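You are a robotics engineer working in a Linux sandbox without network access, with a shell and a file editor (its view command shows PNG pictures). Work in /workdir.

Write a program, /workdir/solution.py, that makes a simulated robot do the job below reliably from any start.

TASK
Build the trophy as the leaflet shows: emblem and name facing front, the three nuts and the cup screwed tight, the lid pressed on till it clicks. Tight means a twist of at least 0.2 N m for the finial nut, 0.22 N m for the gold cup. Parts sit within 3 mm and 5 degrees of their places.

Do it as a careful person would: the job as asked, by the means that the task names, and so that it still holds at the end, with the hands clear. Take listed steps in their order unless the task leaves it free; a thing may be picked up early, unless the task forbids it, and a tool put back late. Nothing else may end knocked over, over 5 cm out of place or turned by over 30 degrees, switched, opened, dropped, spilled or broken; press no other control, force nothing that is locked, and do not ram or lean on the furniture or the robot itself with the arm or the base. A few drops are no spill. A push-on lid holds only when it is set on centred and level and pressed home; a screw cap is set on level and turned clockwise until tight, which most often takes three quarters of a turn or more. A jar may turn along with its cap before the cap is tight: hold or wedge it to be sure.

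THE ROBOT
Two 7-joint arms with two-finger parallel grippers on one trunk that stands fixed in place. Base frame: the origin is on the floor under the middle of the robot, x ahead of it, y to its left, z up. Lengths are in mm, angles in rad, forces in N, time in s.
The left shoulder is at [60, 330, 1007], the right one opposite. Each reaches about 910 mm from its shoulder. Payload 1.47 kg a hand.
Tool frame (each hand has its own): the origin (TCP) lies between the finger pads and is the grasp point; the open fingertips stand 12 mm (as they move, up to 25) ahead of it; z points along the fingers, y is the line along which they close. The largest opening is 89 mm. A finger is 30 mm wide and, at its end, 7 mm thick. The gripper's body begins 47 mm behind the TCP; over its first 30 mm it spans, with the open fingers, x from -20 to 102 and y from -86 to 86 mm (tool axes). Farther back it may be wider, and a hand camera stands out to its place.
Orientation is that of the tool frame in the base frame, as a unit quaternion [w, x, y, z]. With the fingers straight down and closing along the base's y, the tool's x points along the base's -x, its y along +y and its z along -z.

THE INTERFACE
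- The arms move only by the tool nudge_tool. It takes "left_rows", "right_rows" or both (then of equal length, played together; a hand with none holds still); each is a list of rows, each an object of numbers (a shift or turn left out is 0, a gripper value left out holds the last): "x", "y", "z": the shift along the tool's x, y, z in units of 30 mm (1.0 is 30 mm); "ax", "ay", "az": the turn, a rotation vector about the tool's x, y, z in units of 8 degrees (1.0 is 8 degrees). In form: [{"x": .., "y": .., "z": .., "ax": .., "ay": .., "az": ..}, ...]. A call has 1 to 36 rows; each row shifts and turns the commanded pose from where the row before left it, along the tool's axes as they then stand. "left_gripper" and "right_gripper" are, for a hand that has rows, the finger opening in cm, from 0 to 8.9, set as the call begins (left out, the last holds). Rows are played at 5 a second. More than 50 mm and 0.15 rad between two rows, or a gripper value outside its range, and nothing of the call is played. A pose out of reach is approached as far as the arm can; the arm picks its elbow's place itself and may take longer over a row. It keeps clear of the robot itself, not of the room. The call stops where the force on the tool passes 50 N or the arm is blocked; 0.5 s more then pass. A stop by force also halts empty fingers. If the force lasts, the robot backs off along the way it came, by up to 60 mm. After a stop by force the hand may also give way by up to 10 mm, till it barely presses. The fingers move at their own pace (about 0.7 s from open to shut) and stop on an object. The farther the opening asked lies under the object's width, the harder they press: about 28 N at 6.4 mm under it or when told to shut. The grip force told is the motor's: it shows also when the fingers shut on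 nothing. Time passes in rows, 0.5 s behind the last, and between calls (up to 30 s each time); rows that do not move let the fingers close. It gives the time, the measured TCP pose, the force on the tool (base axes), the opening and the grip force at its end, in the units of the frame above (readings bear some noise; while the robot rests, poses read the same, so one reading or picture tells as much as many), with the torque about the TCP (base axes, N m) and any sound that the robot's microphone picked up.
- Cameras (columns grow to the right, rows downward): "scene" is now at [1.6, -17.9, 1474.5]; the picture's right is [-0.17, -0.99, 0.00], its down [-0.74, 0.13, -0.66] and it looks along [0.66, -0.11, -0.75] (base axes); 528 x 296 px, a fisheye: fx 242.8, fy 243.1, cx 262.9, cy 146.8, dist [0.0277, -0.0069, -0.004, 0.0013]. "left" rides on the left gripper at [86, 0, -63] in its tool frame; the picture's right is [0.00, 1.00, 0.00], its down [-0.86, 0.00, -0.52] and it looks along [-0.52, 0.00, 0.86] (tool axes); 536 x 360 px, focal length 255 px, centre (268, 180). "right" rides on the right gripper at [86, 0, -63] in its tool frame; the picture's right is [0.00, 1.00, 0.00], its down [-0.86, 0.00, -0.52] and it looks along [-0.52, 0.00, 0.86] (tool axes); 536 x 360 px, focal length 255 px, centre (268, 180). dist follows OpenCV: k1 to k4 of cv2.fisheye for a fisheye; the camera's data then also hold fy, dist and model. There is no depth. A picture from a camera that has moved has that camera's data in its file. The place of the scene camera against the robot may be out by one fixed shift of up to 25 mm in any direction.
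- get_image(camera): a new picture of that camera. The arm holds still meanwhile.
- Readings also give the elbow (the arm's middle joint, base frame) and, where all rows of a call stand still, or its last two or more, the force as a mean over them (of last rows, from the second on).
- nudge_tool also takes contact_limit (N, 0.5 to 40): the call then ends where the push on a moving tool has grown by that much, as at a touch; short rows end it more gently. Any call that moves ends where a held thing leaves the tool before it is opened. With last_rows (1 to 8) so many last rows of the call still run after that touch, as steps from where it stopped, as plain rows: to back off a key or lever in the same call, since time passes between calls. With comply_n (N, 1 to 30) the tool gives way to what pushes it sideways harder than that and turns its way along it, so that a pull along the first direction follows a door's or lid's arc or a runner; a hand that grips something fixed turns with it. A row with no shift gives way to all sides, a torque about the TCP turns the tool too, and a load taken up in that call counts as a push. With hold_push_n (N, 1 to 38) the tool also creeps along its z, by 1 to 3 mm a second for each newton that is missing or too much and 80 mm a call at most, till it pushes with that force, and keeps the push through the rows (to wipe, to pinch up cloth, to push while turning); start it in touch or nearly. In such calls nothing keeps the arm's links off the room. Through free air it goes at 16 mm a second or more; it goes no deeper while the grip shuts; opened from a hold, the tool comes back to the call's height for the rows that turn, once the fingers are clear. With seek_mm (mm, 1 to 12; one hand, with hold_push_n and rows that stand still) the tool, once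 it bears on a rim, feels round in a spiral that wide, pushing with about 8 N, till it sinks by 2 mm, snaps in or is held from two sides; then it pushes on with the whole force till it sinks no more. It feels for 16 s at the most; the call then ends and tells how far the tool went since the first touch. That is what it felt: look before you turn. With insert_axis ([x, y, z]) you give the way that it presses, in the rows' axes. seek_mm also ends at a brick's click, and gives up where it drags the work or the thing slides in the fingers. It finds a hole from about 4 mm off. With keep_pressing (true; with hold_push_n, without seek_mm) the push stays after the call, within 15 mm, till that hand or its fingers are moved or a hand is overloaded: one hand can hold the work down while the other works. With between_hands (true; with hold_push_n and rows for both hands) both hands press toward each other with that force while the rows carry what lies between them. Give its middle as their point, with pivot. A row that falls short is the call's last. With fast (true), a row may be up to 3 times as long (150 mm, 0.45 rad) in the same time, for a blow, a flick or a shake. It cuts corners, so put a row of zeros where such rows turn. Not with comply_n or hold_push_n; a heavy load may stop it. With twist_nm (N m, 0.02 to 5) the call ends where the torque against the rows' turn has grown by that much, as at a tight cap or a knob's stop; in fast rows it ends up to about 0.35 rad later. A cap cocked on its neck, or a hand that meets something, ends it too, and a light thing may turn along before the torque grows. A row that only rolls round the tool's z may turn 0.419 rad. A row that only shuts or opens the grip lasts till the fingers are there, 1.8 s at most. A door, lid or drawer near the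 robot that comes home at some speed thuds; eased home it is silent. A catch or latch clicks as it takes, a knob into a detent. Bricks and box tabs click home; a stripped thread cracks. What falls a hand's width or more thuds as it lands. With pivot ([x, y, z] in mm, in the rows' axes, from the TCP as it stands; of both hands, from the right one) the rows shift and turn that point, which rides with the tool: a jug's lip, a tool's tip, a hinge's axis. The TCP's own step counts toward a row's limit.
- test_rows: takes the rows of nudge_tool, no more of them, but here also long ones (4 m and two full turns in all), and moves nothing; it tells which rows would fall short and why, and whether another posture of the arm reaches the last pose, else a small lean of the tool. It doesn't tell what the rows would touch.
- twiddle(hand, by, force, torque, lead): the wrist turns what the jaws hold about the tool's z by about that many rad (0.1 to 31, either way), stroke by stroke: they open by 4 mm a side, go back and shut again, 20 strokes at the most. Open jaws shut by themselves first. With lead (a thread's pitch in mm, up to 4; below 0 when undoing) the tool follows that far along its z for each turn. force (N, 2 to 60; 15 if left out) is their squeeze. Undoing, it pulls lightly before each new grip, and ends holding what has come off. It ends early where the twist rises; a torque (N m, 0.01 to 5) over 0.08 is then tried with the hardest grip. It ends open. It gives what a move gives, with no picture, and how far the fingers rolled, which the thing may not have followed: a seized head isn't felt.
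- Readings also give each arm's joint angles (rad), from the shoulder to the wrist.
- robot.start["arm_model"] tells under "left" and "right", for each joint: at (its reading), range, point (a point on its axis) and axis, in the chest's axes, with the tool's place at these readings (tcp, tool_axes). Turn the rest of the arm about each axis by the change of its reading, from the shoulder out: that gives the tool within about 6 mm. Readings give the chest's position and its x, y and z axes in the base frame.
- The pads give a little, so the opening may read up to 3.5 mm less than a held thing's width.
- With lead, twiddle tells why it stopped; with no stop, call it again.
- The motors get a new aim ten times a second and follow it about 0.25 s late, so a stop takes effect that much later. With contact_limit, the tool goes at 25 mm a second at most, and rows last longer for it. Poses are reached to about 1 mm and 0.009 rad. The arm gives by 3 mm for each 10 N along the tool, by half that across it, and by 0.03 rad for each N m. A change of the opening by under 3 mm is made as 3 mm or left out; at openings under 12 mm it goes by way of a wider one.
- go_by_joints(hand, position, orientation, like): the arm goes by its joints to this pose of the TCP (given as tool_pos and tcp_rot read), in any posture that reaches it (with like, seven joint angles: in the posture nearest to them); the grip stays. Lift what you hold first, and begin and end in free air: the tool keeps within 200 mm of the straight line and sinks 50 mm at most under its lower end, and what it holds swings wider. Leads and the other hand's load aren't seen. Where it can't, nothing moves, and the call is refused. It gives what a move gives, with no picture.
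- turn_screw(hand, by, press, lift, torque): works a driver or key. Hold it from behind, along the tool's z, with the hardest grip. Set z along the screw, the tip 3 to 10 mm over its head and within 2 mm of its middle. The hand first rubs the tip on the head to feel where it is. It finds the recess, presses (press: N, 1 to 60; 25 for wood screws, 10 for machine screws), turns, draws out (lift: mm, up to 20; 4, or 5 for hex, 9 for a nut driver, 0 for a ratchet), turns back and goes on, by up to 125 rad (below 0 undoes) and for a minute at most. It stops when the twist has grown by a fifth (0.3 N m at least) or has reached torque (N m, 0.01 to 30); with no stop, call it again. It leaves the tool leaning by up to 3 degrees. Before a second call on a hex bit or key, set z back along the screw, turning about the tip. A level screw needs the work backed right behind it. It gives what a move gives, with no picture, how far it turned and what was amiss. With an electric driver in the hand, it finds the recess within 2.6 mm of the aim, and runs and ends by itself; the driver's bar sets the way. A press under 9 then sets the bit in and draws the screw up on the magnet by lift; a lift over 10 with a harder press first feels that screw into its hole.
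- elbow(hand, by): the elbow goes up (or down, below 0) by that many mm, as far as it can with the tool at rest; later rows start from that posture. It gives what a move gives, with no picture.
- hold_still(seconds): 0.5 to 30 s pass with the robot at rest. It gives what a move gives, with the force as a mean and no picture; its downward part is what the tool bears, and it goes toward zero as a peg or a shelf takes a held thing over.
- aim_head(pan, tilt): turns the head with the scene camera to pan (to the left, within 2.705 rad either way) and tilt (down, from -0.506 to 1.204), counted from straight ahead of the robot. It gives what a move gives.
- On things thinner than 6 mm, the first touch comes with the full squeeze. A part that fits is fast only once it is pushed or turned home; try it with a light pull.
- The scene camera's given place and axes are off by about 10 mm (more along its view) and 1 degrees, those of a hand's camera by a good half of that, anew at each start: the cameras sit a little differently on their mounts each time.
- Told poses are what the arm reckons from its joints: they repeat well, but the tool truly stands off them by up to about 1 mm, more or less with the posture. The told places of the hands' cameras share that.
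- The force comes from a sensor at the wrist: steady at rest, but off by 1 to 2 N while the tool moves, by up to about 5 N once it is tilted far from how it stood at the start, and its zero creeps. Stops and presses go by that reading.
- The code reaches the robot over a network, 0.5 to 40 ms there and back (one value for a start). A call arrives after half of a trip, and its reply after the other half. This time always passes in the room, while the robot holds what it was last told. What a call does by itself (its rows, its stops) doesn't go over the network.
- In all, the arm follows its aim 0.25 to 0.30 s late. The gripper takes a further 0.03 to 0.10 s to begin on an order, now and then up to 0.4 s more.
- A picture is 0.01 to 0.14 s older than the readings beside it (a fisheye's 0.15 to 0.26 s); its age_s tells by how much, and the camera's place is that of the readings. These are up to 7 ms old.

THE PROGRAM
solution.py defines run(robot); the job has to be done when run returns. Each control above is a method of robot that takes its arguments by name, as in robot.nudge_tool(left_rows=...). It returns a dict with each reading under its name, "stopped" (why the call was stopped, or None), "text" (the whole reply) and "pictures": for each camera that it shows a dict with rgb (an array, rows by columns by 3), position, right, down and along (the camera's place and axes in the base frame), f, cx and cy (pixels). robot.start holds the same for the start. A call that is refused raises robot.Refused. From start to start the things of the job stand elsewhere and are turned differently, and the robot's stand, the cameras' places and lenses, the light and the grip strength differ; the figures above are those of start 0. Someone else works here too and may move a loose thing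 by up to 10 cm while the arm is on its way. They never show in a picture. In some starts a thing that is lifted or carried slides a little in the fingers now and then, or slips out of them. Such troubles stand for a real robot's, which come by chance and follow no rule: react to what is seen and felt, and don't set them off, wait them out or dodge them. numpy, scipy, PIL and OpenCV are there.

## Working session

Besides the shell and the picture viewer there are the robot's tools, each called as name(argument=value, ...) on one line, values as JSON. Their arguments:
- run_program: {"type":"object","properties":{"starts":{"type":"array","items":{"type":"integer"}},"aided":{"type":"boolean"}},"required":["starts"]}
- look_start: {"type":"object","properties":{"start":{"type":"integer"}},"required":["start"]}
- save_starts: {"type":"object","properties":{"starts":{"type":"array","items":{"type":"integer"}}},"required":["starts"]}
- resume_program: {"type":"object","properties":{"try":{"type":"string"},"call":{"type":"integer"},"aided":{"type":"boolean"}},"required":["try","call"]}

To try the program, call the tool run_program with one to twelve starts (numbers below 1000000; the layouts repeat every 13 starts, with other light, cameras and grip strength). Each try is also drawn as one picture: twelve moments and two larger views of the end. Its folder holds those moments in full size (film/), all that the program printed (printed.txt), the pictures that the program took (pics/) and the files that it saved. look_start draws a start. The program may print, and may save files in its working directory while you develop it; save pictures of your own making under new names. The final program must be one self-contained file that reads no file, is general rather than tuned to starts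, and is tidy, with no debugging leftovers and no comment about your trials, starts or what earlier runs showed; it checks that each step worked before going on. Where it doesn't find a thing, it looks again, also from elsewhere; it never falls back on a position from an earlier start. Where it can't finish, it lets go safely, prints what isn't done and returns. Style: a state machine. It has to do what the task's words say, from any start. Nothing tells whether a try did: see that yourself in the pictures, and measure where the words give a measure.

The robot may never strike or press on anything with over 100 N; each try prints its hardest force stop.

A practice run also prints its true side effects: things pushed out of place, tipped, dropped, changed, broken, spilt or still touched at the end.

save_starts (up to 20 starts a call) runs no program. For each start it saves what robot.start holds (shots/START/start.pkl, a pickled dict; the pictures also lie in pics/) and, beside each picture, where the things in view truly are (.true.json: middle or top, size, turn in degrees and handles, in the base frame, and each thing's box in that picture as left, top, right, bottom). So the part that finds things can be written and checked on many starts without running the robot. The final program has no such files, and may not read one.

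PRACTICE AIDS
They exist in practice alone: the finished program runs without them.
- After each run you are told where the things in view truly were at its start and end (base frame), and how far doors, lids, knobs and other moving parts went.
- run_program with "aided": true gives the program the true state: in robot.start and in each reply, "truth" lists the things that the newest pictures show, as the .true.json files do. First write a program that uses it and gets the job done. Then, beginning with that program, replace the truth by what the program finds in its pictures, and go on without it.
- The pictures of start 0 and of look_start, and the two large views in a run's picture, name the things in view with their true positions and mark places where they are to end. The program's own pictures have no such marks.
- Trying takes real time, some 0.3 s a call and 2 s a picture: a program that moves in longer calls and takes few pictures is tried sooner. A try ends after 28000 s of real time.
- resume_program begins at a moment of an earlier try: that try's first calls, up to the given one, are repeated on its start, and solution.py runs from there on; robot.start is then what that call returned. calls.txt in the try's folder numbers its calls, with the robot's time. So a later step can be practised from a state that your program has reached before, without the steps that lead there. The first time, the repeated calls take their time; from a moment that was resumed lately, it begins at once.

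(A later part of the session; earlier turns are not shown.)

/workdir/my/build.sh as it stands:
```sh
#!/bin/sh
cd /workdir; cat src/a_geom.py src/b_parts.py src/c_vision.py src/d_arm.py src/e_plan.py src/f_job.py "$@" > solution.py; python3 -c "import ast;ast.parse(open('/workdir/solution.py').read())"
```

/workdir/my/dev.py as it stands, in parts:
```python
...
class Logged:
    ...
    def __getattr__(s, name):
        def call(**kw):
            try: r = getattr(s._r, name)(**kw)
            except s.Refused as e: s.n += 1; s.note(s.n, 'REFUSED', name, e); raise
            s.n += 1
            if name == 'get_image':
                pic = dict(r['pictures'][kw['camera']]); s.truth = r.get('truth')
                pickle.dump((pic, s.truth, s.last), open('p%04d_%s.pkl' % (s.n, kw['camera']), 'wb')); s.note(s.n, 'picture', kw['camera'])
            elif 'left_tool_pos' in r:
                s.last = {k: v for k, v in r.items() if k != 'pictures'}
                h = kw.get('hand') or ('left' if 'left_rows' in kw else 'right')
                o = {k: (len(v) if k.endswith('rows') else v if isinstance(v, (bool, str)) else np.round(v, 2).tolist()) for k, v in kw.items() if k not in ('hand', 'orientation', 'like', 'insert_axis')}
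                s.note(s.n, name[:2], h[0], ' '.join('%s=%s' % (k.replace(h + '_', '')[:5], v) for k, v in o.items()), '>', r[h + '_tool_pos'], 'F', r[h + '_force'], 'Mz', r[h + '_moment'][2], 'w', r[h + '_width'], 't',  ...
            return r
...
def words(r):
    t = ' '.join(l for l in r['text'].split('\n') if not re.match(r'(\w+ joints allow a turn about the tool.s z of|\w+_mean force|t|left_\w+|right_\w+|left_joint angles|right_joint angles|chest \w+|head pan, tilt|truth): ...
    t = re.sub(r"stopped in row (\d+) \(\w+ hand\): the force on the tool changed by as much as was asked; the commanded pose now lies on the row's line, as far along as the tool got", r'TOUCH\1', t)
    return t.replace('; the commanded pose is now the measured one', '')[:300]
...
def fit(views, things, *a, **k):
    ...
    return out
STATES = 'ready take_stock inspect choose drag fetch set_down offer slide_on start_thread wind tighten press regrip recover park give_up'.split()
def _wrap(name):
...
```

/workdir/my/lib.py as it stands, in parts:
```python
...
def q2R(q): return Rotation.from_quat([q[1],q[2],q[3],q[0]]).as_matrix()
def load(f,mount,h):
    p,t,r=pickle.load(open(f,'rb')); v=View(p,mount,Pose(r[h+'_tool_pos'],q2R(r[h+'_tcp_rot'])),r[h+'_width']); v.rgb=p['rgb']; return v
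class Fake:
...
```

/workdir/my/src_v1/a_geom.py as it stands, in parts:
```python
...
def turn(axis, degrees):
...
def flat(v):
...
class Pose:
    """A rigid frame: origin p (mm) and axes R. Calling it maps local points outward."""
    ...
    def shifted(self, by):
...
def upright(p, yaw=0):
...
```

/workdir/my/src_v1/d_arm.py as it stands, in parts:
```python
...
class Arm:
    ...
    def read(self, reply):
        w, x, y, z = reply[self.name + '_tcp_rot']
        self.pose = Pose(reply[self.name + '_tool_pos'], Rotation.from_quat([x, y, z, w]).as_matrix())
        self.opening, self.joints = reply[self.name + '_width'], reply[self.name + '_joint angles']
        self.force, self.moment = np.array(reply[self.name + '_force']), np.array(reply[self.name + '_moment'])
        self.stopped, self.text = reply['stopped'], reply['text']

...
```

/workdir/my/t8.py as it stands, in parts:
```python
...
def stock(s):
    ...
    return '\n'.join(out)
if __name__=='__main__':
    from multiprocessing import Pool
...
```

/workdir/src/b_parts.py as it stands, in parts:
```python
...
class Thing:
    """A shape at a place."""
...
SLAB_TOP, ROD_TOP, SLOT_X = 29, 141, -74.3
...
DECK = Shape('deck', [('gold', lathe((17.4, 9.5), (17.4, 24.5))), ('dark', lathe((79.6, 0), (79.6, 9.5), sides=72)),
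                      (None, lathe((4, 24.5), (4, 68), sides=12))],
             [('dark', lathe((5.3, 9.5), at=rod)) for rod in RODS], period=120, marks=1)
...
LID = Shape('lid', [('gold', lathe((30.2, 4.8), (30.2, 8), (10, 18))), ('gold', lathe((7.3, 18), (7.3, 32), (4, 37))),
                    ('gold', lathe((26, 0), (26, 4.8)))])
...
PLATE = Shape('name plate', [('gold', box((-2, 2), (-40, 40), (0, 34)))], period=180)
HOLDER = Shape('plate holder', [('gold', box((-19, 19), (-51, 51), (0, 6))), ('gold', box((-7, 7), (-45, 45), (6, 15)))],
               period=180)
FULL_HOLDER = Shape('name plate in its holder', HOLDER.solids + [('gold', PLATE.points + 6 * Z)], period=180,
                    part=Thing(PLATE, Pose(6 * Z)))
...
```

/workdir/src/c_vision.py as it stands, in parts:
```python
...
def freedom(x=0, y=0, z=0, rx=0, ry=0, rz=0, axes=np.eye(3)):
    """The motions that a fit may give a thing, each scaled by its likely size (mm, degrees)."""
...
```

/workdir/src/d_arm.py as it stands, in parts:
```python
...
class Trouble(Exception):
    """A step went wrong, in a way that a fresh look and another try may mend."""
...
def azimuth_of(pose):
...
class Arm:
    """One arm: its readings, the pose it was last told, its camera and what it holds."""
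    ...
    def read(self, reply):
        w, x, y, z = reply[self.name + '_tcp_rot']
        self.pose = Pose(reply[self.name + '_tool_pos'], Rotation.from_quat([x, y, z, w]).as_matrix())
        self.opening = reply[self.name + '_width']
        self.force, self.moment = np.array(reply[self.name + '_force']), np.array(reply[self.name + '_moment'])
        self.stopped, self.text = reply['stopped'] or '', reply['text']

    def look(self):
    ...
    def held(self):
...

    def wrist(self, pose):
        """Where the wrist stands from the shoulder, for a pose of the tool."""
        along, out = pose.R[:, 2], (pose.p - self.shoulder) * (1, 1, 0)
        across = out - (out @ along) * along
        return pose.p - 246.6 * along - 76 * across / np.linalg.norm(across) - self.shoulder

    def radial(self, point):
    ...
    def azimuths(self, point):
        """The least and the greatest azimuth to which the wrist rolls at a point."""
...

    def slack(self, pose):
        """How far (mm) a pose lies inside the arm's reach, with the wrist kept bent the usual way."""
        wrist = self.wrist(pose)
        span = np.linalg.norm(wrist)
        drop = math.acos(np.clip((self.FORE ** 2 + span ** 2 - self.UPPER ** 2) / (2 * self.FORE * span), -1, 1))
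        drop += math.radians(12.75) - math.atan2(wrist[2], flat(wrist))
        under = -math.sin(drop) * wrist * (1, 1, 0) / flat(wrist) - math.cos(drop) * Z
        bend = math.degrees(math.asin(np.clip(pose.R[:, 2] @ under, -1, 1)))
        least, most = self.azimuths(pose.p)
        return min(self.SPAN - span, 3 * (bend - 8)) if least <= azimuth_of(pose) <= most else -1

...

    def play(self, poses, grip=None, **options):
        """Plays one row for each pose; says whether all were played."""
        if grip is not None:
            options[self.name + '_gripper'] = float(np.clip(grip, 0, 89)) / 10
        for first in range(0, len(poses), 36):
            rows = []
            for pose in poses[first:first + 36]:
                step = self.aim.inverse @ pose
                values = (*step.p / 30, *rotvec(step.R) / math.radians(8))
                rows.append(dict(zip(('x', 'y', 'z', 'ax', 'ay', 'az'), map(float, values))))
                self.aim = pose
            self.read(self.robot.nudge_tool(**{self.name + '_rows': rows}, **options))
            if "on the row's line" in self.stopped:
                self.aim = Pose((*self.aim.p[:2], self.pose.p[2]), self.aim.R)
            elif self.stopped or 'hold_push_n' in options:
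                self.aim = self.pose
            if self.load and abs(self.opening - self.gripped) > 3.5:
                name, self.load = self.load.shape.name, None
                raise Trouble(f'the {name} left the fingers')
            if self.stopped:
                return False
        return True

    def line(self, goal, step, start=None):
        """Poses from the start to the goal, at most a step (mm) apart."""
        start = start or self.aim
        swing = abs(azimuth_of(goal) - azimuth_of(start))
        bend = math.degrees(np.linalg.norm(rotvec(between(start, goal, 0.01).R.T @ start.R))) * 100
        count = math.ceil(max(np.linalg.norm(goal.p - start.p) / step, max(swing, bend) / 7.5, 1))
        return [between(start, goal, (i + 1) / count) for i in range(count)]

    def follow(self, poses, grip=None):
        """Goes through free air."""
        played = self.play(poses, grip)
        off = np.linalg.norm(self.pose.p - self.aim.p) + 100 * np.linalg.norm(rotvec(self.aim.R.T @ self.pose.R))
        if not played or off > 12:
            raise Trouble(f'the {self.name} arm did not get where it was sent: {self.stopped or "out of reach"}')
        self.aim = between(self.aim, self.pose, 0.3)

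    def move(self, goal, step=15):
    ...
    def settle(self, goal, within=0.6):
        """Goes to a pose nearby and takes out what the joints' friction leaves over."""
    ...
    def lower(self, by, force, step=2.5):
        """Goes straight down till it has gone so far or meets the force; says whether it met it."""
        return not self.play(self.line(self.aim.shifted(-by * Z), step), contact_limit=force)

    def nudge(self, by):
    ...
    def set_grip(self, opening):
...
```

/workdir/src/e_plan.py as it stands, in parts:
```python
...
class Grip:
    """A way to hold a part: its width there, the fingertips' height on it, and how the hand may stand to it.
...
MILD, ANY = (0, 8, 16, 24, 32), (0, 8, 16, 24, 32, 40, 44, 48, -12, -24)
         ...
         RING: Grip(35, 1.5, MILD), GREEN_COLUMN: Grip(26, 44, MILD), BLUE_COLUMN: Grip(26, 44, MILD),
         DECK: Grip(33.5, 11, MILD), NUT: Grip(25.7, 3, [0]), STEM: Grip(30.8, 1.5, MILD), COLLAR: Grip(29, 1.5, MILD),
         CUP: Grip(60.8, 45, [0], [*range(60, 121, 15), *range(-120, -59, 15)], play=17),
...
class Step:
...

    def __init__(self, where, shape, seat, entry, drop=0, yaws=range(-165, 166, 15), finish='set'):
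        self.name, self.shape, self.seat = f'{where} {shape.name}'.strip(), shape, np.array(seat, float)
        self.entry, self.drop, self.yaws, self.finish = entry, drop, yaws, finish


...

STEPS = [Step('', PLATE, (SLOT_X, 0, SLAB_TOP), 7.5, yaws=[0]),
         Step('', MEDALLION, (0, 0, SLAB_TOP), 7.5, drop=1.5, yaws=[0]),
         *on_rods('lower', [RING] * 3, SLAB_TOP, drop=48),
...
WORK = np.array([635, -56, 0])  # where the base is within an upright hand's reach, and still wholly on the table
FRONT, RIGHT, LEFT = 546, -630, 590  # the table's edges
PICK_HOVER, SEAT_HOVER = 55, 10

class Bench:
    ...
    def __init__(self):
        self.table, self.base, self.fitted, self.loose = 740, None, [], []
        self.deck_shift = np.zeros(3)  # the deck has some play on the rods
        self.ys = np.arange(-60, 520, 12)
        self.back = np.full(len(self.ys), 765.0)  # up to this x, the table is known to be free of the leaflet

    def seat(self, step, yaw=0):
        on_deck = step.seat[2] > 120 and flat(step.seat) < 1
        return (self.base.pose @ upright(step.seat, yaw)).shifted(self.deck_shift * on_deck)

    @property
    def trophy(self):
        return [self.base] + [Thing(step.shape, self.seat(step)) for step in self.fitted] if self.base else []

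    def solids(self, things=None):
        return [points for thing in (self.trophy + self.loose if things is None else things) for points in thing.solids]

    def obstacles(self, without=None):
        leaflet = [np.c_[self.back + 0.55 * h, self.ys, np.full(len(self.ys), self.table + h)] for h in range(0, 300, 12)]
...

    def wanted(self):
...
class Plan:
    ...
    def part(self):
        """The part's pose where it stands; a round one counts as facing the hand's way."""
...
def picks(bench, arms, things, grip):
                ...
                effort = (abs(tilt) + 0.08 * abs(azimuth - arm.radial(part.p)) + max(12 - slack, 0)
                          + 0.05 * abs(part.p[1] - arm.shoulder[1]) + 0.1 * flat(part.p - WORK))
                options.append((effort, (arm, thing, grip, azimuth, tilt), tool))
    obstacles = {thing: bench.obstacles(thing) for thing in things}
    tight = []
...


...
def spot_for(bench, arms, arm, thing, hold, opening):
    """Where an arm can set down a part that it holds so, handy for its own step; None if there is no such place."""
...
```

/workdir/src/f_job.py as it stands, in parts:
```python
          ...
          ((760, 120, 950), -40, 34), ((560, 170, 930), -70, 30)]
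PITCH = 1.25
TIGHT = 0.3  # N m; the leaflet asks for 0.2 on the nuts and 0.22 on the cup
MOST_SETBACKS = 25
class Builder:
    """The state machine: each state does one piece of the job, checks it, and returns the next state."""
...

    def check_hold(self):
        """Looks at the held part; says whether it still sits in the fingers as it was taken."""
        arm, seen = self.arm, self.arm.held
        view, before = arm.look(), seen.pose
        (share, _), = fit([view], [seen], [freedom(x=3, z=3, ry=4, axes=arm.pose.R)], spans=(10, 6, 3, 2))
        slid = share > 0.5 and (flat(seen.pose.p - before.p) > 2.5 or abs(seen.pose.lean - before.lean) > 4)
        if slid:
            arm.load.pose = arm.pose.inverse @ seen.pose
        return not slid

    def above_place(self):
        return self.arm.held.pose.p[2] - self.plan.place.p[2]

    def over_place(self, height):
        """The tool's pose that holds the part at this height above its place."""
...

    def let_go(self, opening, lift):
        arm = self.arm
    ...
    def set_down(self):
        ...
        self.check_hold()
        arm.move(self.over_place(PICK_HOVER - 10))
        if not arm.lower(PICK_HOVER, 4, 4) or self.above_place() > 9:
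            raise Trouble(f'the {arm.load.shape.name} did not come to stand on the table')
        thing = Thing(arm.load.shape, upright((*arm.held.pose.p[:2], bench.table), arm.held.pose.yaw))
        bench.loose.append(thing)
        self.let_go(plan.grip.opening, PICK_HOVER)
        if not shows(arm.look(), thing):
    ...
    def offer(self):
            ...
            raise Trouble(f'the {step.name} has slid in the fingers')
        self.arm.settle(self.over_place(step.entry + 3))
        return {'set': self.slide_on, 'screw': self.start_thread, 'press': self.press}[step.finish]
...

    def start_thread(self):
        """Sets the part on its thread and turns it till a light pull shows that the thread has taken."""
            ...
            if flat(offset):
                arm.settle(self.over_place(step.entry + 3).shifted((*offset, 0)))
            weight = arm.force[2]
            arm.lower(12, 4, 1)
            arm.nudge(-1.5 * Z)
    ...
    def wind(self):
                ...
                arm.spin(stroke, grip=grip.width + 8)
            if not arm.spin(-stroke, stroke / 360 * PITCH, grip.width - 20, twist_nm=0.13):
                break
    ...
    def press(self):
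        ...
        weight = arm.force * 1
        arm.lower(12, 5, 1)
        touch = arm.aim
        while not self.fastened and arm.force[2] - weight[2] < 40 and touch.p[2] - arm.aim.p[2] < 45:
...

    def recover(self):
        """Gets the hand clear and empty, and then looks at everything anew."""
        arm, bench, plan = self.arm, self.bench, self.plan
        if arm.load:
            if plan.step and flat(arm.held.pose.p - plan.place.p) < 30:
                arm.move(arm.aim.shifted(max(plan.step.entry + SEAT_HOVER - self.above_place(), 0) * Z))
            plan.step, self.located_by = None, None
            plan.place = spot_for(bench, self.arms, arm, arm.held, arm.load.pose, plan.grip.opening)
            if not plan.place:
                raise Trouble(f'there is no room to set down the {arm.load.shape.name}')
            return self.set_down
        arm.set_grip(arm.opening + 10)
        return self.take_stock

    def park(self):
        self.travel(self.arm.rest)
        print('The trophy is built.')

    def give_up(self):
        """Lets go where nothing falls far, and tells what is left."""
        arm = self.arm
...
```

```bash
cd /workdir && cp -r src my/src_v2 && python3 - <<'E'
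import re
def sub(f,a,b,n=1):
    s=open(f).read(); assert s.count(a)>=1,(f,a); open(f,'w').write(s.replace(a,b) if n==0 else s.replace(a,b,n))
D='src/d_arm.py'
sub(D,"""        self.opening = reply[self.name + '_width']
""","""        self.opening, self.joints = reply[self.name + '_width'], reply[self.name + '_joint angles']
""")
s=open(D).read()
a=s.index("    def slack(self, pose):"); b=s.index("    def play(self, poses")
s=s[:a]+'''    def underside(self, pose):
        """The direction, square to the forearm, in which the wrist usually bends."""
        wrist = self.wrist(pose)
        span = np.linalg.norm(wrist)
        drop = math.acos(np.clip((self.FORE ** 2 + span ** 2 - self.UPPER ** 2) / (2 * self.FORE * span), -1, 1))
        drop += math.radians(12.75) - math.atan2(wrist[2], flat(wrist))
        return -math.sin(drop) * wrist * (1, 1, 0) / flat(wrist) - math.cos(drop) * Z

    def spare_bend(self, pose):
        """By how many degrees the wrist stays clear of the straight line, where it would flip."""
        return math.degrees(math.asin(np.clip(pose.R[:, 2] @ self.underside(pose), -1, 1))) - 8

    def slack(self, pose):
        """How far (mm) a pose lies inside the arm's reach."""
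        least, most = self.azimuths(pose.p)
        if not least <= azimuth_of(pose) <= most:
            return -1
        return min(self.SPAN - np.linalg.norm(self.wrist(pose)), 3 * self.spare_bend(pose))

    def within_reach(self, pose):
        """The pose, bent down and drawn toward the shoulder as far as it has to be."""
        for _ in range(2):
            axis = np.cross(pose.R[:, 2], self.underside(pose))
            pose = Pose(pose.p, turn(axis / np.linalg.norm(axis), max(-self.spare_bend(pose), 0)) @ pose.R)
        wrist = self.wrist(pose)
        excess = flat(wrist) - math.sqrt(max(self.SPAN ** 2 - wrist[2] ** 2, 0))
        return pose.shifted(-max(excess, 0) * wrist * (1, 1, 0) / flat(wrist))

'''+s[b:]
open(D,'w').write(s)
sub(D,"""        played = self.play(poses, grip)
        off =""","""        rows = [row for a, b in zip([self.aim] + poses, poses) for row in self.line(b, 45, a, 8.4)]
        played = self.play(rows, grip)
        off =""")
sub(D,'''    def line(self, goal, step, start=None):
        """Poses from the start to the goal, at most a step (mm) apart."""''','''    def line(self, goal, step, start=None, degrees=7.5):
        """Poses from the start to the goal, at most a step (mm) and so many degrees apart."""''')
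sub(D,"max(swing, bend) / 7.5, 1))","max(swing, bend) / degrees, 1))")
sub(D,"""    def wrist(self, pose):""","""    @property
    def contorted(self):
        return self.joints[5] < 0.05 or abs(self.joints[4]) > 2

    def wrist(self, pose):""")

E_='src/e_plan.py'
sub(E_,"DECK: Grip(33.5, 11, MILD)","DECK: Grip(33.5, 12.5, MILD)")
sub(E_,"(SLOT_X, 0, SLAB_TOP), 7.5, yaws=[0]),","(SLOT_X, 0, SLAB_TOP), 7.5, yaws=[0], finish='slot'),")
sub(E_,"7.5, drop=1.5, yaws=[0]),","7.5, drop=1.5, yaws=[0], finish='slot'),")
sub(E_,"finish='set'","finish='slide'")
sub(E_,"PICK_HOVER, SEAT_HOVER = 55, 10","PICK_HOVER, SEAT_HOVER = 55, 14")
sub(E_,"""        self.ys = np.arange(-60, 520, 12)
""","""        self.failures = []  # the stances of plans that went wrong
        self.ys = np.arange(-60, 520, 12)
""")
sub(E_,"""                          + 0.05 * abs(part.p[1] - arm.shoulder[1]) + 0.1 * flat(part.p - WORK))
""","""                          + 0.05 * abs(part.p[1] - arm.shoulder[1]) + 0.1 * flat(part.p - WORK)
                          + 5 * bench.failures.count((thing.shape, arm, tilt, round(azimuth / 30))))
""")

F='src/f_job.py'
s=open(F).read()
a=s.index("    def check_hold(self):"); b=s.index("    def above_place(self):")
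s=s[:a]+'''    def check_hold(self):
        """Looks whether a tall part has swung round in the fingers, and if so, takes over how it sits now."""
        arm, seen = self.arm, self.arm.held
        if seen.shape.height > 30 and seen.shape not in (DECK, LID):
            (share, _), = fit([arm.look()], [seen], [freedom(x=3, z=3, ry=4, axes=arm.pose.R)], spans=(10, 6, 3, 2))
            if share > 0.7 and seen.pose.lean > 5:
                arm.load.pose = arm.pose.inverse @ seen.pose
                return False
        return True

'''+s[b:]
s=s.replace('''    def let_go(self, opening, lift):''','''    def find_slot(self, entry, drop):
        """Lets the held part down into a slot; where it meets the rim, it tries again a little to the side."""
        arm, rim = self.arm, entry
        for offset in HOPS:
            arm.settle(self.over_place(rim + 4).shifted(self.plan.place.R @ (*offset, 0)), within=0.4)
            arm.lower(rim + 4 - drop + 2 * (not drop), 4, 1)
            if self.above_place() < rim - 3.5:
                return True
            rim = max(rim, self.above_place())
            arm.nudge(4 * Z)
        return False

    def let_go(self, opening, lift):''')
s=s.replace('''        arm.move(self.over_place(PICK_HOVER - 10))
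        if not arm.lower(PICK_HOVER, 4, 4) or self.above_place() > 9:
            raise Trouble(f'the {arm.load.shape.name} did not come to stand on the table')
        thing = Thing(arm.load.shape, upright((*arm.held.pose.p[:2], bench.table), arm.held.pose.yaw))
        bench.loose.append(thing)
''','''        arm.move(self.over_place(25))
        if arm.load.shape is PLATE:
            stands, shape = self.find_slot(HOLDER.height - 6, 0), FULL_HOLDER
        else:
            stands, shape = arm.lower(35, 4, 3) and self.above_place() < 12, arm.load.shape
        if not stands:
            raise Trouble(f'the {arm.load.shape.name} did not come to stand')
        thing = Thing(shape, upright((*arm.held.pose.p[:2], bench.table), arm.held.pose.yaw))
        bench.loose = [other for other in bench.loose if flat(other.middle - thing.middle) > 15] + [thing]
''')
a=s.index("        self.arm.settle(self.over_place(step.entry + 3))"); b=s.index("    def start_thread(self):")
s=s[:a]+'''        self.arm.settle(self.over_place(step.entry + 8))
        return {'slot': self.slot_in, 'slide': self.slide_on, 'screw': self.start_thread, 'press': self.press}[step.finish]

    def leave_on_seat(self):
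        step, grip = self.plan.step, self.plan.grip
        self.seated = self.fastened = True
        self.let_go(grip.width + grip.play, step.entry + SEAT_HOVER - self.above_place())
        return self.inspect

    def slot_in(self):
        step = self.plan.step
        if not self.find_slot(step.entry, step.drop):
            raise Trouble(f'the {step.name} does not go into its slot')
        return self.leave_on_seat

    def slide_on(self):
        """Lets the part down over its rod, feeling for the way where it meets the rod's end."""
        arm, step = self.arm, self.plan.step
        if arm.lower(16, 5, 1.5):
            arm.play([arm.aim], hold_push_n=8, seek_mm=4, insert_axis=(arm.aim.R.T @ -Z).tolist())
        if self.above_place() > step.entry - 5:
            raise Trouble(f'the {step.name} does not go on')
        for _ in range(4):
            before = self.above_place()
            if before < step.drop + 2:
                break
            arm.nudge(0.3 * arm.force * (1, 1, 0) + 1.5 * Z)
            arm.lower(before - step.drop + 1.5 + 2 * (not step.drop), 6, 3)
            if self.above_place() > before - 1:
                break
        return self.leave_on_seat

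'''+s[b:]
s=s.replace('''                arm.settle(self.over_place(step.entry + 3).shifted((*offset, 0)))
            weight = arm.force[2]
            arm.lower(12, 4, 1)''','''                arm.settle(self.over_place(step.entry + 8).shifted((*offset, 0)))
            weight = arm.force[2]
            arm.lower(17, 4, 1)''')
s=s.replace("        arm.lower(12, 5, 1)\n","        arm.lower(17, 5, 1)\n")
a=s.index("    def recover(self):"); b=s.index("    def park(self):")
s=s[:a]+'''    def recover(self):
        """Takes a held part back to where it stood; with empty hands, looks at everything anew."""
        arm, bench, plan = self.arm, self.bench, self.plan
        if plan:
            bench.failures.append((plan.thing.shape, plan.arm, plan.tilt, round(plan.azimuth / 30)))
        if arm.load:
            if flat(arm.held.pose.p - plan.place.p) < 30:
                clear = plan.step.entry + SEAT_HOVER if plan.step else PICK_HOVER
                arm.move(arm.aim.shifted(max(clear - self.above_place(), 0) * Z))
            tried = flat(plan.place.p - plan.part.p) < 1 and arm.load.shape is not PLATE
            plan.place = tried and spot_for(bench, self.arms, arm, arm.held, arm.load.pose, plan.grip.opening) or plan.part
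            plan.step, self.located_by = None, None
            return self.set_down
        arm.set_grip(arm.opening + 10)
        if arm.contorted:
            arm.play(arm.line(Pose((*arm.pose.p[:2], bench.table + 400), arm.pose.R), 25))
            arm.go_by_joints(arm.rest.shifted(100 * Z))
        return self.take_stock

'''+s[b:]
s=s.replace("PITCH = 1.25\n","""HOPS = [(0, 0), (1.2, 0), (-1.2, 0), (0, 0), (0, 1.4), (0, -1.4), (1.2, 1.4), (1.2, -1.4), (-1.2, -1.4), (-1.2, 1.4),
        (2.4, 0), (-2.4, 0), (0, 3), (0, -3), (0, 4.6), (0, -4.6)]
PITCH = 1.25
""")
open(F,'w').write(s)
sub('my/dev.py',"offer slide_on","offer slot_in slide_on")
E
cat > my/fake.py <<'E'
"""kinematic stand-in: runs the real state machine without physics or pictures"""
import lib; from lib import *; from t8 import stock
class R:
    class Refused(Exception): pass
    def __init__(s):
        s.start=Fake.start; s.P={h:Pose(s.start[h+'_tool_pos'],q2R(s.start[h+'_tcp_rot'])) for h in('left','right')}; s.w={'left':89,'right':89}; s.n=0; s.rows=0; s.turned=0; s.fz=0; s.mz=0
    def reply(s,stopped=None,text=''):
        s.n+=1; d={'stopped':stopped,'text':text}
        for h,P in s.P.items():
            x,y,z,w=Rotation.from_matrix(P.R).as_quat(); d.update({h+'_tool_pos':P.p,h+'_tcp_rot':[w,x,y,z],h+'_width':s.w[h],h+'_force':[0,0,s.fz],h+'_moment':[0,0,s.mz],h+'_joint angles':[0,0,0,1,0,1,0]})
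        return d
    def go_by_joints(s,hand,position,orientation,like): s.P[hand]=Pose(position,q2R(orientation)); return s.reply()
    def twiddle(s,**k): return s.reply('rose to the torque asked for')
    def nudge_tool(s,**k):
        h='left' if 'left_rows' in k else 'right'; b=s.b; st=s.state; assert 1<=len(k[h+'_rows'])<=36; s.fz=0; text=''
        if h+'_gripper' in k:
            g=k[h+'_gripper']*10; assert 0<=g<=89
            s.w[h]=max(g,14) if st=='drag' else max(g,b.plan.grip.width) if b.plan and st in('fetch','wind','tighten') and g<s.w[h] else g
        for r in k[h+'_rows']:
            d=np.array([r['x'],r['y'],r['z']])*30; a=np.radians(8)*np.array([r['ax'],r['ay'],r['az']]); s.rows+=1
            assert np.linalg.norm(d)<=50 and (np.linalg.norm(a)<=0.15 or (np.linalg.norm(a[:2])<1e-3 and abs(a[2])<=0.419)),(st,d,a)
            new=s.P[h]@Pose(d,Rotation.from_rotvec(a).as_matrix()); arm=b.arm
            if arm.slack(new)<-4 and arm.slack(new)!=-1 or abs(azimuth_of(new)-arm.radial(new.p))>155: s.warn.add((st,b.step.name if len(b.bench.fitted)<19 else '',round(arm.slack(new)/5)*5))
            if 'contact_limit' in k and arm.load:
                floor=b.plan.place.p[2]+(b.plan.step.entry if st=='start_thread' else 1.7 if st=='press' else 0); under=floor-(new@arm.load.pose).p[2]
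                if under>0: s.P[h]=new.shifted(under*Z); s.turned=0; return s.reply("on the row's line")
            s.P[h]=new
            if 'twist_nm' in k:
                s.turned+=np.degrees(a[2])
                if s.turned>1500: return s.reply('twist')
        if st=='start_thread' and d[2]<-5: s.fz=-5
        s.mz=s.mz+0.05 if st=='tighten' and a[2]>0.01 else 0
        return s.reply(text='snap' if st=='press' else '')
def one(n):
    r=R(); r.warn=set(); b=r.b=Builder(r); out=[]; t0=time.process_time()
    lib.shows=lambda *a,**k:True; lib.strays=lambda *a:False; lib.fit=lambda v,t,*a,**k:[(1,100)]*len(t); Arm.look=lambda s:None; lib.print=lambda *a:None
    def cal(v,t): b.arm.mount.known=True; return t
    lib.calibrate=cal; lib.survey=lambda *a:stock(n); lib.coverage=lambda *a:1
    state=b.ready
    try:
        while state:
            r.state=state.__name__
            if r.state=='fetch' and not b.plan.step: out.append('*%s t%d'%(b.plan.thing.shape.name,b.plan.tilt))
            state=state()
    except Exception as e:
        import traceback; out.append('FAIL at %s [%d] %r'%(r.state,len(b.bench.fitted),e)+('' if isinstance(e,Trouble) else traceback.format_exc()[-500:]))
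    return '%d calls %d rows %d cpu %.0f %s %s'%(n,r.n,r.rows,time.process_time()-t0,'; '.join(out),sorted(r.warn) or '')
if __name__=='__main__':
    from multiprocessing import Pool
    for x in Pool(2).imap(one,[int(a) for a in sys.argv[1:]] or [0,1,2,3,4,5,6,8,9,11]): print(x,flush=True)
E
cd my && python3 fake.py
```

```text
0 calls 410 rows 2933 cpu 12 *ring t0; *nut t0; *nut t0; *medallion t32; *cup t32 
1 calls 403 rows 2889 cpu 11 *ring t0; *blue column t0; *nut t0; *cup t8 
2 calls 388 rows 2825 cpu 12 *ring t0; *nut t0; *cup t24 
3 calls 410 rows 2917 cpu 11 *ring t0; *nut t0; *nut t0; *medallion t32; *cup t32 
4 calls 389 rows 2817 cpu 13 *blue column t0; *nut t0; *cup t48 
5 calls 399 rows 2857 cpu 11 *ring t0; *nut t0; *nut t0; *cup t44 
6 calls 390 rows 2792 cpu 15 *ring t0; *nut t0; *cup t24 
8 calls 389 rows 2861 cpu 12 *ring t0; *nut t0; *cup t16 
9 calls 414 rows 2988 cpu 11 *ring t0; *nut t0; *nut t0; *nut t0; *cup t24 
11 calls 400 rows 2961 cpu 13 *ring t0; *nut t0; *nut t0; *cup t48 
```

```bash
cd /workdir && my/build.sh my/dev.py
```

```text
(no output)
```

run_program(starts=[26,28,29,30,32,36], aided=true)

```text
start 26: the program ran to its end; ended at 1079 s after 553 calls; force stops 0; side effects: none; picture: runs/024_start26/film.png
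truly, at the start (base frame, mm): gold ring middle [610.0, 43.0, 746.0], turned -80.0 degrees; gold ring middle [735.0, 105.0, 746.0], turned -94.0 degrees; blue column middle [805.0, 133.0, 775.0], turned -73.0 degrees; gold ring middle [643.0, 120.0, 746.0], turned -88.0 degrees; gold ring middle [604.0, 177.0, 746.0], turned -105.0 degrees; blue column middle [742.0, 160.0, 775.0], turned -92.0 degrees; gold ring middle [590.0, 259.0, 746.0], turned -96.0 degrees; gold ring middle [687.0, 255.0, 746.0], turned -69.0 degrees; green column middle [768.0, 261.0, 775.0], turned -88.0 degrees; emblem medallion middle [800.0, 346.0, 768.0], turned -120.0 degrees; name plate middle [665.0, 365.0, 763.0], turned -94.0 degrees; trophy deck middle [747.0, -228.0, 774.0], turned -83.0 degrees; cup stem middle [612.0, -295.0, 753.0], turned -101.0 degrees; green collar middle [675.0, -383.0, 745.0], turned -90.0 degrees; finial nut middle [596.0, -123.0, 753.0], turned -65.0 degrees; finial nut middle [594.0, -182.0, 753.0], turned -85.0 degrees
truly, at the end (base frame, mm): gold ring middle [606.0, -4.0, 775.0], turned 11.0 degrees; gold ring middle [692.0, -55.0, 857.0], turned -106.0 degrees; blue column middle [607.0, -4.0, 816.0], turned -89.0 degrees; gold ring middle [693.0, -55.0, 775.0], turned -97.0 degrees; gold ring middle [605.0, -104.0, 775.0], turned -120.0 degrees; blue column middle [605.0, -105.0, 816.0], turned -122.0 degrees; gold ring middle [607.0, -4.0, 857.0], turned -111.0 degrees; gold ring middle [605.0, -104.0, 857.0], turned -115.0 degrees; green column middle [693.0, -55.0, 816.0], turned -119.0 degrees; emblem medallion middle [635.0, -55.0, 797.0], turned -91.0 degrees; name plate middle [561.0, -54.0, 786.0], turned -90.0 degrees; trophy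 deck middle [635.0, -54.0, 897.0], turned -91.0 degrees; cup stem middle [636.0, -55.0, 900.0], turned -72.0 degrees; finial nut middle [606.0, -4.0, 886.0], turned 64.0 degrees; finial nut middle [605.0, -105.0, 886.0], turned 37.0 degrees; finial nut middle [693.0, -55.0, 886.0], turned 81.0 degrees
Fitted: name plate
Fitted: medallion
Fitted: lower rear ring
Fitted: lower right ring
Fitted: lower left ring
Fitted: rear green column
Fitted: right blue column
Fitted: left blue column
Fitted: upper rear ring
Fitted: upper right ring
Fitted: upper left ring
Fitted: deck
Fitted: rear nut
Fitted: right nut
Fitted: left nut
Fitted: stem
Fitted: collar
Fitted: cup
Fitted: lid
The trophy is built.

start 28: the program ran to its end; ended at 3295 s after 1294 calls; force stops 1, the hardest at 50 N; side effects: none; picture: runs/024_start28/film.png
truly, at the start (base frame, mm): gold ring middle [607.0, 58.0, 746.0], turned -99.0 degrees; gold ring middle [632.0, 125.0, 746.0], turned -81.0 degrees; blue column middle [750.0, 144.0, 775.0], turned -92.0 degrees; gold ring middle [695.0, 102.0, 746.0], turned -113.0 degrees; gold ring middle [638.0, 198.0, 746.0], turned -92.0 degrees; blue column middle [756.0, 192.0, 775.0], turned -90.0 degrees; gold ring middle [582.0, 211.0, 746.0], turned -93.0 degrees; gold ring middle [617.0, 285.0, 746.0], turned -78.0 degrees; green column middle [758.0, 262.0, 775.0], turned -78.0 degrees; emblem medallion middle [721.0, 357.0, 768.0], turned -88.0 degrees; name plate middle [655.0, 387.0, 763.0], turned -99.0 degrees; trophy deck middle [763.0, -230.0, 774.0], turned -101.0 degrees; cup stem middle [624.0, -361.0, 753.0], turned -79.0 degrees; green collar middle [648.0, -439.0, 745.0], turned -123.0 degrees; finial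 nut middle [627.0, -166.0, 753.0], turned -117.0 degrees; finial nut middle [592.0, -228.0, 753.0], turned -124.0 degrees
truly, at the end (base frame, mm): blue column middle [607.0, -5.0, 816.0], turned -64.0 degrees; blue column middle [605.0, -106.0, 816.0], turned 166.0 degrees; name plate middle [562.0, -55.0, 786.0], turned -91.0 degrees; trophy deck middle [635.0, -56.0, 897.0], turned -91.0 degrees; cup stem middle [624.0, -361.0, 753.0], turned -79.0 degrees; finial nut middle [693.0, -56.0, 886.0], turned 5.0 degrees; finial nut middle [606.0, -106.0, 886.0], turned 80.0 degrees; finial nut middle [596.0, -278.0, 753.0], turned -70.0 degrees; gold cup middle [851.0, -417.0, 773.0], turned -63.0 degrees; cup lid middle [751.0, -410.0, 758.0], turned -84.0 degrees; plate holder middle [657.0, 386.0, 747.0], turned -99.0 degrees; trophy base middle [633.0, -56.0, 811.0], turned -91.0 degrees
Fitted: name plate
Fitted: medallion
Fitted: lower rear ring
Fitted: lower right ring
Fitted: lower left ring
Setback: the rear green column is not to be seen at its seat
Fitted: rear green column
Fitted: right blue column
Fitted: left blue column
Fitted: upper rear ring
Fitted: upper right ring
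Fitted: upper left ring
Fitted: deck
Setback: the rear nut is not screwed down tight
Setback: the rear nut is not screwed down tight
Setback: the rear nut is not screwed down tight
Setback: the rear nut is not screwed down tight
Setback: the rear nut is not screwed down tight
Setback: the rear nut is not screwed down tight
Setback: the rear nut is not screwed down tight
Setback: the rear nut is not screwed down tight
Setback: the rear nut is not screwed down tight
Setback: the rear nut is not screwed down tight
Setback: the rear nut is not screwed down tight
Setback: the rear nut is not screwed down tight
Setback: the rear nut is not screwed down tight
Setback: the rear nut is not screwed down tight
Setback: the rear nut is not screwed down tight
Setback: the rear nut is not screwed down tight
Setback: the rear nut is not screwed down tight
Fitted: rear nut
Setback: the right nut is not screwed down tight
Setback: the right nut is not screwed down tight
Setback: the right nut is not screwed down tight
Setback: the right nut is not screwed down tight
Setback: the right nut is not screwed down tight
Setback: the right nut is not screwed down tight
Setback: the right nut is not screwed down tight
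Not done: right nut, left nut, stem, collar, cup, lid

start 29: the program ran to its end; ended at 1909 s after 936 calls; force stops 0; side effects: none; picture: runs/024_start29/film.png
truly, at the start (base frame, mm): gold ring middle [607.0, 40.0, 746.0], turned -103.0 degrees; gold ring middle [659.0, 108.0, 746.0], turned -112.0 degrees; blue column middle [743.0, 123.0, 775.0], turned -110.0 degrees; gold ring middle [599.0, 121.0, 746.0], turned -98.0 degrees; gold ring middle [608.0, 197.0, 746.0], turned -74.0 degrees; blue column middle [805.0, 119.0, 775.0], turned -118.0 degrees; gold ring middle [614.0, 253.0, 746.0], turned -86.0 degrees; gold ring middle [669.0, 307.0, 746.0], turned -92.0 degrees; green column middle [765.0, 215.0, 775.0], turned -56.0 degrees; emblem medallion middle [782.0, 301.0, 768.0], turned -111.0 degrees; name plate middle [631.0, 409.0, 763.0], turned -68.0 degrees; trophy deck middle [746.0, -222.0, 774.0], turned -88.0 degrees; cup stem middle [624.0, -313.0, 753.0], turned -99.0 degrees; green collar middle [743.0, -349.0, 745.0], turned -113.0 degrees; finial nut middle [597.0, -145.0, 753.0], turned -74.0 degrees; finial nut middle [611.0, -251.0, 753.0], turned -123.0 degrees
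truly, at the end (base frame, mm): gold ring middle [686.0, 220.0, 746.0], turned -32.0 degrees; blue column middle [743.0, 123.0, 775.0], turned -110.0 degrees; gold ring middle [599.0, 121.0, 746.0], turned -98.0 degrees; gold ring middle [608.0, 197.0, 746.0], turned -74.0 degrees; blue column middle [805.0, 119.0, 775.0], turned -118.0 degrees; gold ring middle [614.0, 253.0, 746.0], turned -86.0 degrees; gold ring middle [669.0, 307.0, 746.0], turned -92.0 degrees; emblem medallion middle [782.0, 301.0, 768.0], turned -111.0 degrees; name plate middle [629.0, 407.0, 763.0], turned -68.0 degrees; trophy deck middle [746.0, -222.0, 774.0], turned -88.0 degrees; cup stem middle [624.0, -313.0, 753.0], turned -99.0 degrees; finial nut middle [605.0, -391.0, 753.0], turned -149.0 degrees; finial nut middle [602.0, -166.0, 750.0], turned -129.0 degrees; finial nut middle [611.0, -251.0, 753.0], turned -123.0 degrees; gold cup middle [839.0, -423.0, 773.0], turned -104.0 degrees; cup lid middle [692.0, -415.0, 758.0], turned -88.0 degrees
Setback: the nut left the fingers
Setback: the name plate left the fingers
Setback: the fingers met something on their way down to the name plate in its holder
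Setback: the fingers met something on their way down to the name plate in its holder
Setback: the fingers met something on their way down to the name plate in its holder
Setback: the fingers met something on their way down to the name plate in its holder
Setback: the fingers met something on their way down to the name plate in its holder
Setback: the fingers met something on their way down to the name plate in its holder
Setback: the fingers met something on their way down to the name plate in its holder
Setback: the fingers met something on their way down to the name plate in its holder
Setback: the fingers met something on their way down to the name plate in its holder
Setback: the fingers met something on their way down to the name plate in its holder
Setback: the fingers met something on their way down to the name plate in its holder
Setback: the fingers met something on their way down to the name plate in its holder
Setback: the fingers met something on their way down to the name plate in its holder
Setback: the fingers met something on their way down to the name plate in its holder
Setback: the fingers met something on their way down to the name plate in its holder
Setback: the fingers met something on their way down to the name plate in its holder
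Setback: the fingers met something on their way down to the name plate in its holder
Setback: the fingers met something on their way down to the name plate in its holder
Setback: the fingers met something on their way down to the name plate in its holder
Setback: the fingers met something on their way down to the name plate in its holder
Setback: the fingers met something on their way down to the name plate in its holder
Setback: the fingers met something on their way down to the name plate in its holder
Setback: the fingers met something on their way down to the name plate in its holder
Not done: name plate, medallion, lower rear ring, lower right ring, lower left ring, rear green column, right blue column, left blue column, upper rear ring, upper right ring, upper left ring, deck, rear nut, right nut, left nut, stem, collar, cup, lid

start 30: the program ran to its end; ended at 652 s after 373 calls; force stops 0; side effects: none; picture: runs/024_start30/film.png
truly, at the start (base frame, mm): gold ring middle [629.0, 107.0, 746.0], turned -119.0 degrees; gold ring middle [686.0, 92.0, 746.0], turned -92.0 degrees; blue column middle [622.0, 36.0, 775.0], turned -80.0 degrees; gold ring middle [588.0, 180.0, 746.0], turned -81.0 degrees; gold ring middle [710.0, 180.0, 746.0], turned -83.0 degrees; blue column middle [742.0, 107.0, 775.0], turned -104.0 degrees; gold ring middle [582.0, 265.0, 746.0], turned -91.0 degrees; gold ring middle [744.0, 294.0, 746.0], turned -121.0 degrees; green column middle [761.0, 201.0, 775.0], turned -77.0 degrees; emblem medallion middle [746.0, 365.0, 768.0], turned -71.0 degrees; name plate middle [652.0, 353.0, 763.0], turned -89.0 degrees; trophy deck middle [741.0, -231.0, 774.0], turned -98.0 degrees; cup stem middle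 [610.0, -336.0, 753.0], turned -75.0 degrees; green collar middle [630.0, -454.0, 745.0], turned -88.0 degrees; finial nut middle [589.0, -143.0, 753.0], turned -79.0 degrees; finial nut middle [608.0, -204.0, 753.0], turned -107.0 degrees
truly, at the end (base frame, mm): gold ring middle [603.0, -5.0, 775.0], turned 9.0 degrees; blue column middle [605.0, -105.0, 816.0], turned -64.0 degrees; gold ring middle [710.0, 180.0, 746.0], turned -83.0 degrees; blue column middle [750.0, 54.0, 753.0], turned 17.0 degrees; gold ring middle [582.0, 265.0, 746.0], turned -91.0 degrees; gold ring middle [744.0, 294.0, 746.0], turned -121.0 degrees; green column middle [691.0, -54.0, 816.0], turned -75.0 degrees; emblem medallion middle [632.0, -55.0, 797.0], turned -89.0 degrees; name plate middle [560.0, -56.0, 786.0], turned -89.0 degrees; trophy deck middle [741.0, -231.0, 774.0], turned -98.0 degrees; cup stem middle [610.0, -336.0, 753.0], turned -75.0 degrees; gold cup middle [913.0, -280.0, 773.0], turned -110.0 degrees; cup lid middle [762.0, -419.0, 758.0], turned -87.0 degrees; plate holder middle [652.0, 353.0, 747.0], turned -89.0 degrees; trophy base middle [631.0, -55.0, 811.0], turned -89.0 degrees
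Fitted: name plate
Fitted: medallion
Fitted: lower rear ring
Fitted: lower right ring
Fitted: lower left ring
Fitted: rear green column
Setback: the blue column left the fingers
Fitted: right blue column
The left blue column is not to be found.
Not done: left blue column, upper rear ring, upper right ring, upper left ring, deck, rear nut, right nut, left nut, stem, collar, cup, lid

start 32: the program ran to its end; ended at 3584 s after 1360 calls; force stops 0; side effects: none; picture: runs/024_start32/film.png
truly, at the start (base frame, mm): gold ring middle [603.0, 119.0, 746.0], turned -94.0 degrees; gold ring middle [581.0, 41.0, 746.0], turned -86.0 degrees; blue column middle [752.0, 128.0, 775.0], turned -76.0 degrees; gold ring middle [618.0, 195.0, 746.0], turned -92.0 degrees; gold ring middle [682.0, 200.0, 746.0], turned -111.0 degrees; blue column middle [742.0, 202.0, 775.0], turned -79.0 degrees; gold ring middle [594.0, 271.0, 746.0], turned -87.0 degrees; gold ring middle [725.0, 310.0, 746.0], turned -69.0 degrees; green column middle [753.0, 251.0, 775.0], turned -87.0 degrees; emblem medallion middle [736.0, 372.0, 768.0], turned -99.0 degrees; name plate middle [650.0, 392.0, 763.0], turned -70.0 degrees; trophy deck middle [871.0, -214.0, 774.0], turned -87.0 degrees; cup stem middle [728.0, -258.0, 753.0], turned -85.0 degrees; green collar middle [605.0, -339.0, 745.0], turned -85.0 degrees; finial nut middle [719.0, -174.0, 753.0], turned -55.0 degrees; finial nut middle [588.0, -155.0, 753.0], turned -65.0 degrees
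truly, at the end (base frame, mm): blue column middle [604.0, -104.0, 816.0], turned -89.0 degrees; blue column middle [604.0, -3.0, 816.0], turned -49.0 degrees; name plate middle [560.0, -53.0, 786.0], turned -90.0 degrees; trophy deck middle [632.0, -53.0, 897.0], turned -90.0 degrees; cup stem middle [728.0, -258.0, 753.0], turned -85.0 degrees; green collar middle [605.0, -339.0, 745.0], turned -85.0 degrees; finial nut middle [604.0, -3.0, 886.0], turned 129.0 degrees; finial nut middle [691.0, -53.0, 886.0], turned 53.0 degrees; finial nut middle [604.0, -103.0, 886.0], turned 164.0 degrees; gold cup middle [843.0, -376.0, 773.0], turned -106.0 degrees; cup lid middle [701.0, -376.0, 758.0], turned -105.0 degrees; plate holder middle [650.0, 392.0, 747.0], turned -69.0 degrees; trophy base middle [631.0, -53.0, 811.0], turned -90.0 degrees
Fitted: name plate
Fitted: medallion
Fitted: lower rear ring
Fitted: lower right ring
Fitted: lower left ring
Fitted: rear green column
Fitted: right blue column
Fitted: left blue column
Fitted: upper rear ring
Fitted: upper right ring
Fitted: upper left ring
Fitted: deck
Setback: the rear nut is not screwed down tight
Fitted: rear nut
Setback: the right nut is not screwed down tight
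Setback: the right nut is not screwed down tight
Setback: the right nut is not screwed down tight
Setback: the right nut is not screwed down tight
Setback: the right nut is not screwed down tight
Fitted: right nut
Setback: the left nut is not screwed down tight
Setback: the left nut is not screwed down tight
Setback: the left nut is not screwed down tight
Setback: the left nut is not screwed down tight
Setback: the left nut is not screwed down tight
Setback: the left nut is not screwed down tight
Setback: the left nut is not screwed down tight
Setback: the left nut is not screwed down tight
Setback: the left nut is not screwed down tight
Setback: the left nut is not screwed down tight
Setback: the left nut is not screwed down tight
Setback: the left nut is not screwed down tight
Setback: the left nut is not screwed down tight
Setback: the left nut is not screwed down tight
Setback: the left nut is not screwed down tight
Setback: the left nut is not screwed down tight
Setback: the left nut is not screwed down tight
Setback: the left nut is not screwed down tight
Setback: the left nut is not screwed down tight
Not done: left nut, stem, collar, cup, lid

start 36: the program ran to its end; ended at 2759 s after 1536 calls; force stops 0; side effects: none; picture: runs/024_start36/film.png
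truly, at the start (base frame, mm): gold ring middle [598.0, 15.0, 746.0], turned -85.0 degrees; gold ring middle [596.0, 84.0, 746.0], turned -112.0 degrees; blue column middle [735.0, 125.0, 775.0], turned -120.0 degrees; gold ring middle [660.0, 117.0, 746.0], turned -106.0 degrees; gold ring middle [612.0, 185.0, 746.0], turned -70.0 degrees; blue column middle [796.0, 161.0, 775.0], turned -78.0 degrees; gold ring middle [586.0, 243.0, 746.0], turned -90.0 degrees; gold ring middle [689.0, 285.0, 746.0], turned -126.0 degrees; green column middle [770.0, 281.0, 775.0], turned -66.0 degrees; emblem medallion middle [778.0, 350.0, 768.0], turned -84.0 degrees; name plate middle [608.0, 392.0, 763.0], turned -72.0 degrees; trophy deck middle [755.0, -236.0, 774.0], turned -91.0 degrees; cup stem middle [583.0, -330.0, 753.0], turned -101.0 degrees; green collar middle [642.0, -292.0, 745.0], turned -99.0 degrees; finial nut middle [585.0, -165.0, 753.0], turned -114.0 degrees; finial nut middle [579.0, -219.0, 753.0], turned -100.0 degrees
truly, at the end (base frame, mm): blue column middle [604.0, -105.0, 816.0], turned -151.0 degrees; blue column middle [602.0, -5.0, 816.0], turned -62.0 degrees; name plate middle [559.0, -56.0, 786.0], turned -88.0 degrees; trophy deck middle [632.0, -54.0, 897.0], turned -89.0 degrees; cup stem middle [579.0, -318.0, 753.0], turned -101.0 degrees; finial nut middle [588.0, -84.0, 883.0], turned 22.0 degrees; finial nut middle [569.0, -343.0, 750.0], turned 156.0 degrees; gold cup middle [818.0, -409.0, 773.0], turned -70.0 degrees; cup lid middle [713.0, -376.0, 758.0], turned -73.0 degrees; plate holder middle [608.0, 392.0, 747.0], turned -72.0 degrees; trophy base middle [630.0, -54.0, 811.0], turned -89.0 degrees
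Setback: the nut left the fingers
Fitted: name plate
Fitted: medallion
Fitted: lower rear ring
Fitted: lower right ring
Fitted: lower left ring
Setback: the rear green column is not to be seen at its seat
Fitted: rear green column
Fitted: right blue column
Fitted: left blue column
Fitted: upper rear ring
Fitted: upper right ring
Fitted: upper left ring
Fitted: deck
Setback: the nut left the fingers
Setback: the rear nut is not screwed down tight
Setback: the rear nut is not screwed down tight
Setback: the rear nut is not screwed down tight
Fitted: rear nut
Setback: the thread of the right nut does not take
Setback: the thread of the right nut does not take
Setback: the nut does not stand where it was set down
Setback: the nut is not where it was
Setback: the thread of the right nut does not take
Setback: the nut does not stand where it was set down
Setback: the thread of the right nut does not take
Setback: the nut is not where it was
Setback: the thread of the right nut does not take
Setback: the thread of the right nut does not take
Setback: the thread of the right nut does not take
Setback: the thread of the right nut does not take
Setback: the nut left the fingers
Setback: the nut left the fingers
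Setback: the thread of the right nut does not take
Setback: the thread of the right nut does not take
Setback: the thread of the right nut does not take
Setback: the nut left the fingers
Setback: the thread of the right nut does not take
Not done: right nut, left nut, stem, collar, cup, lid
```

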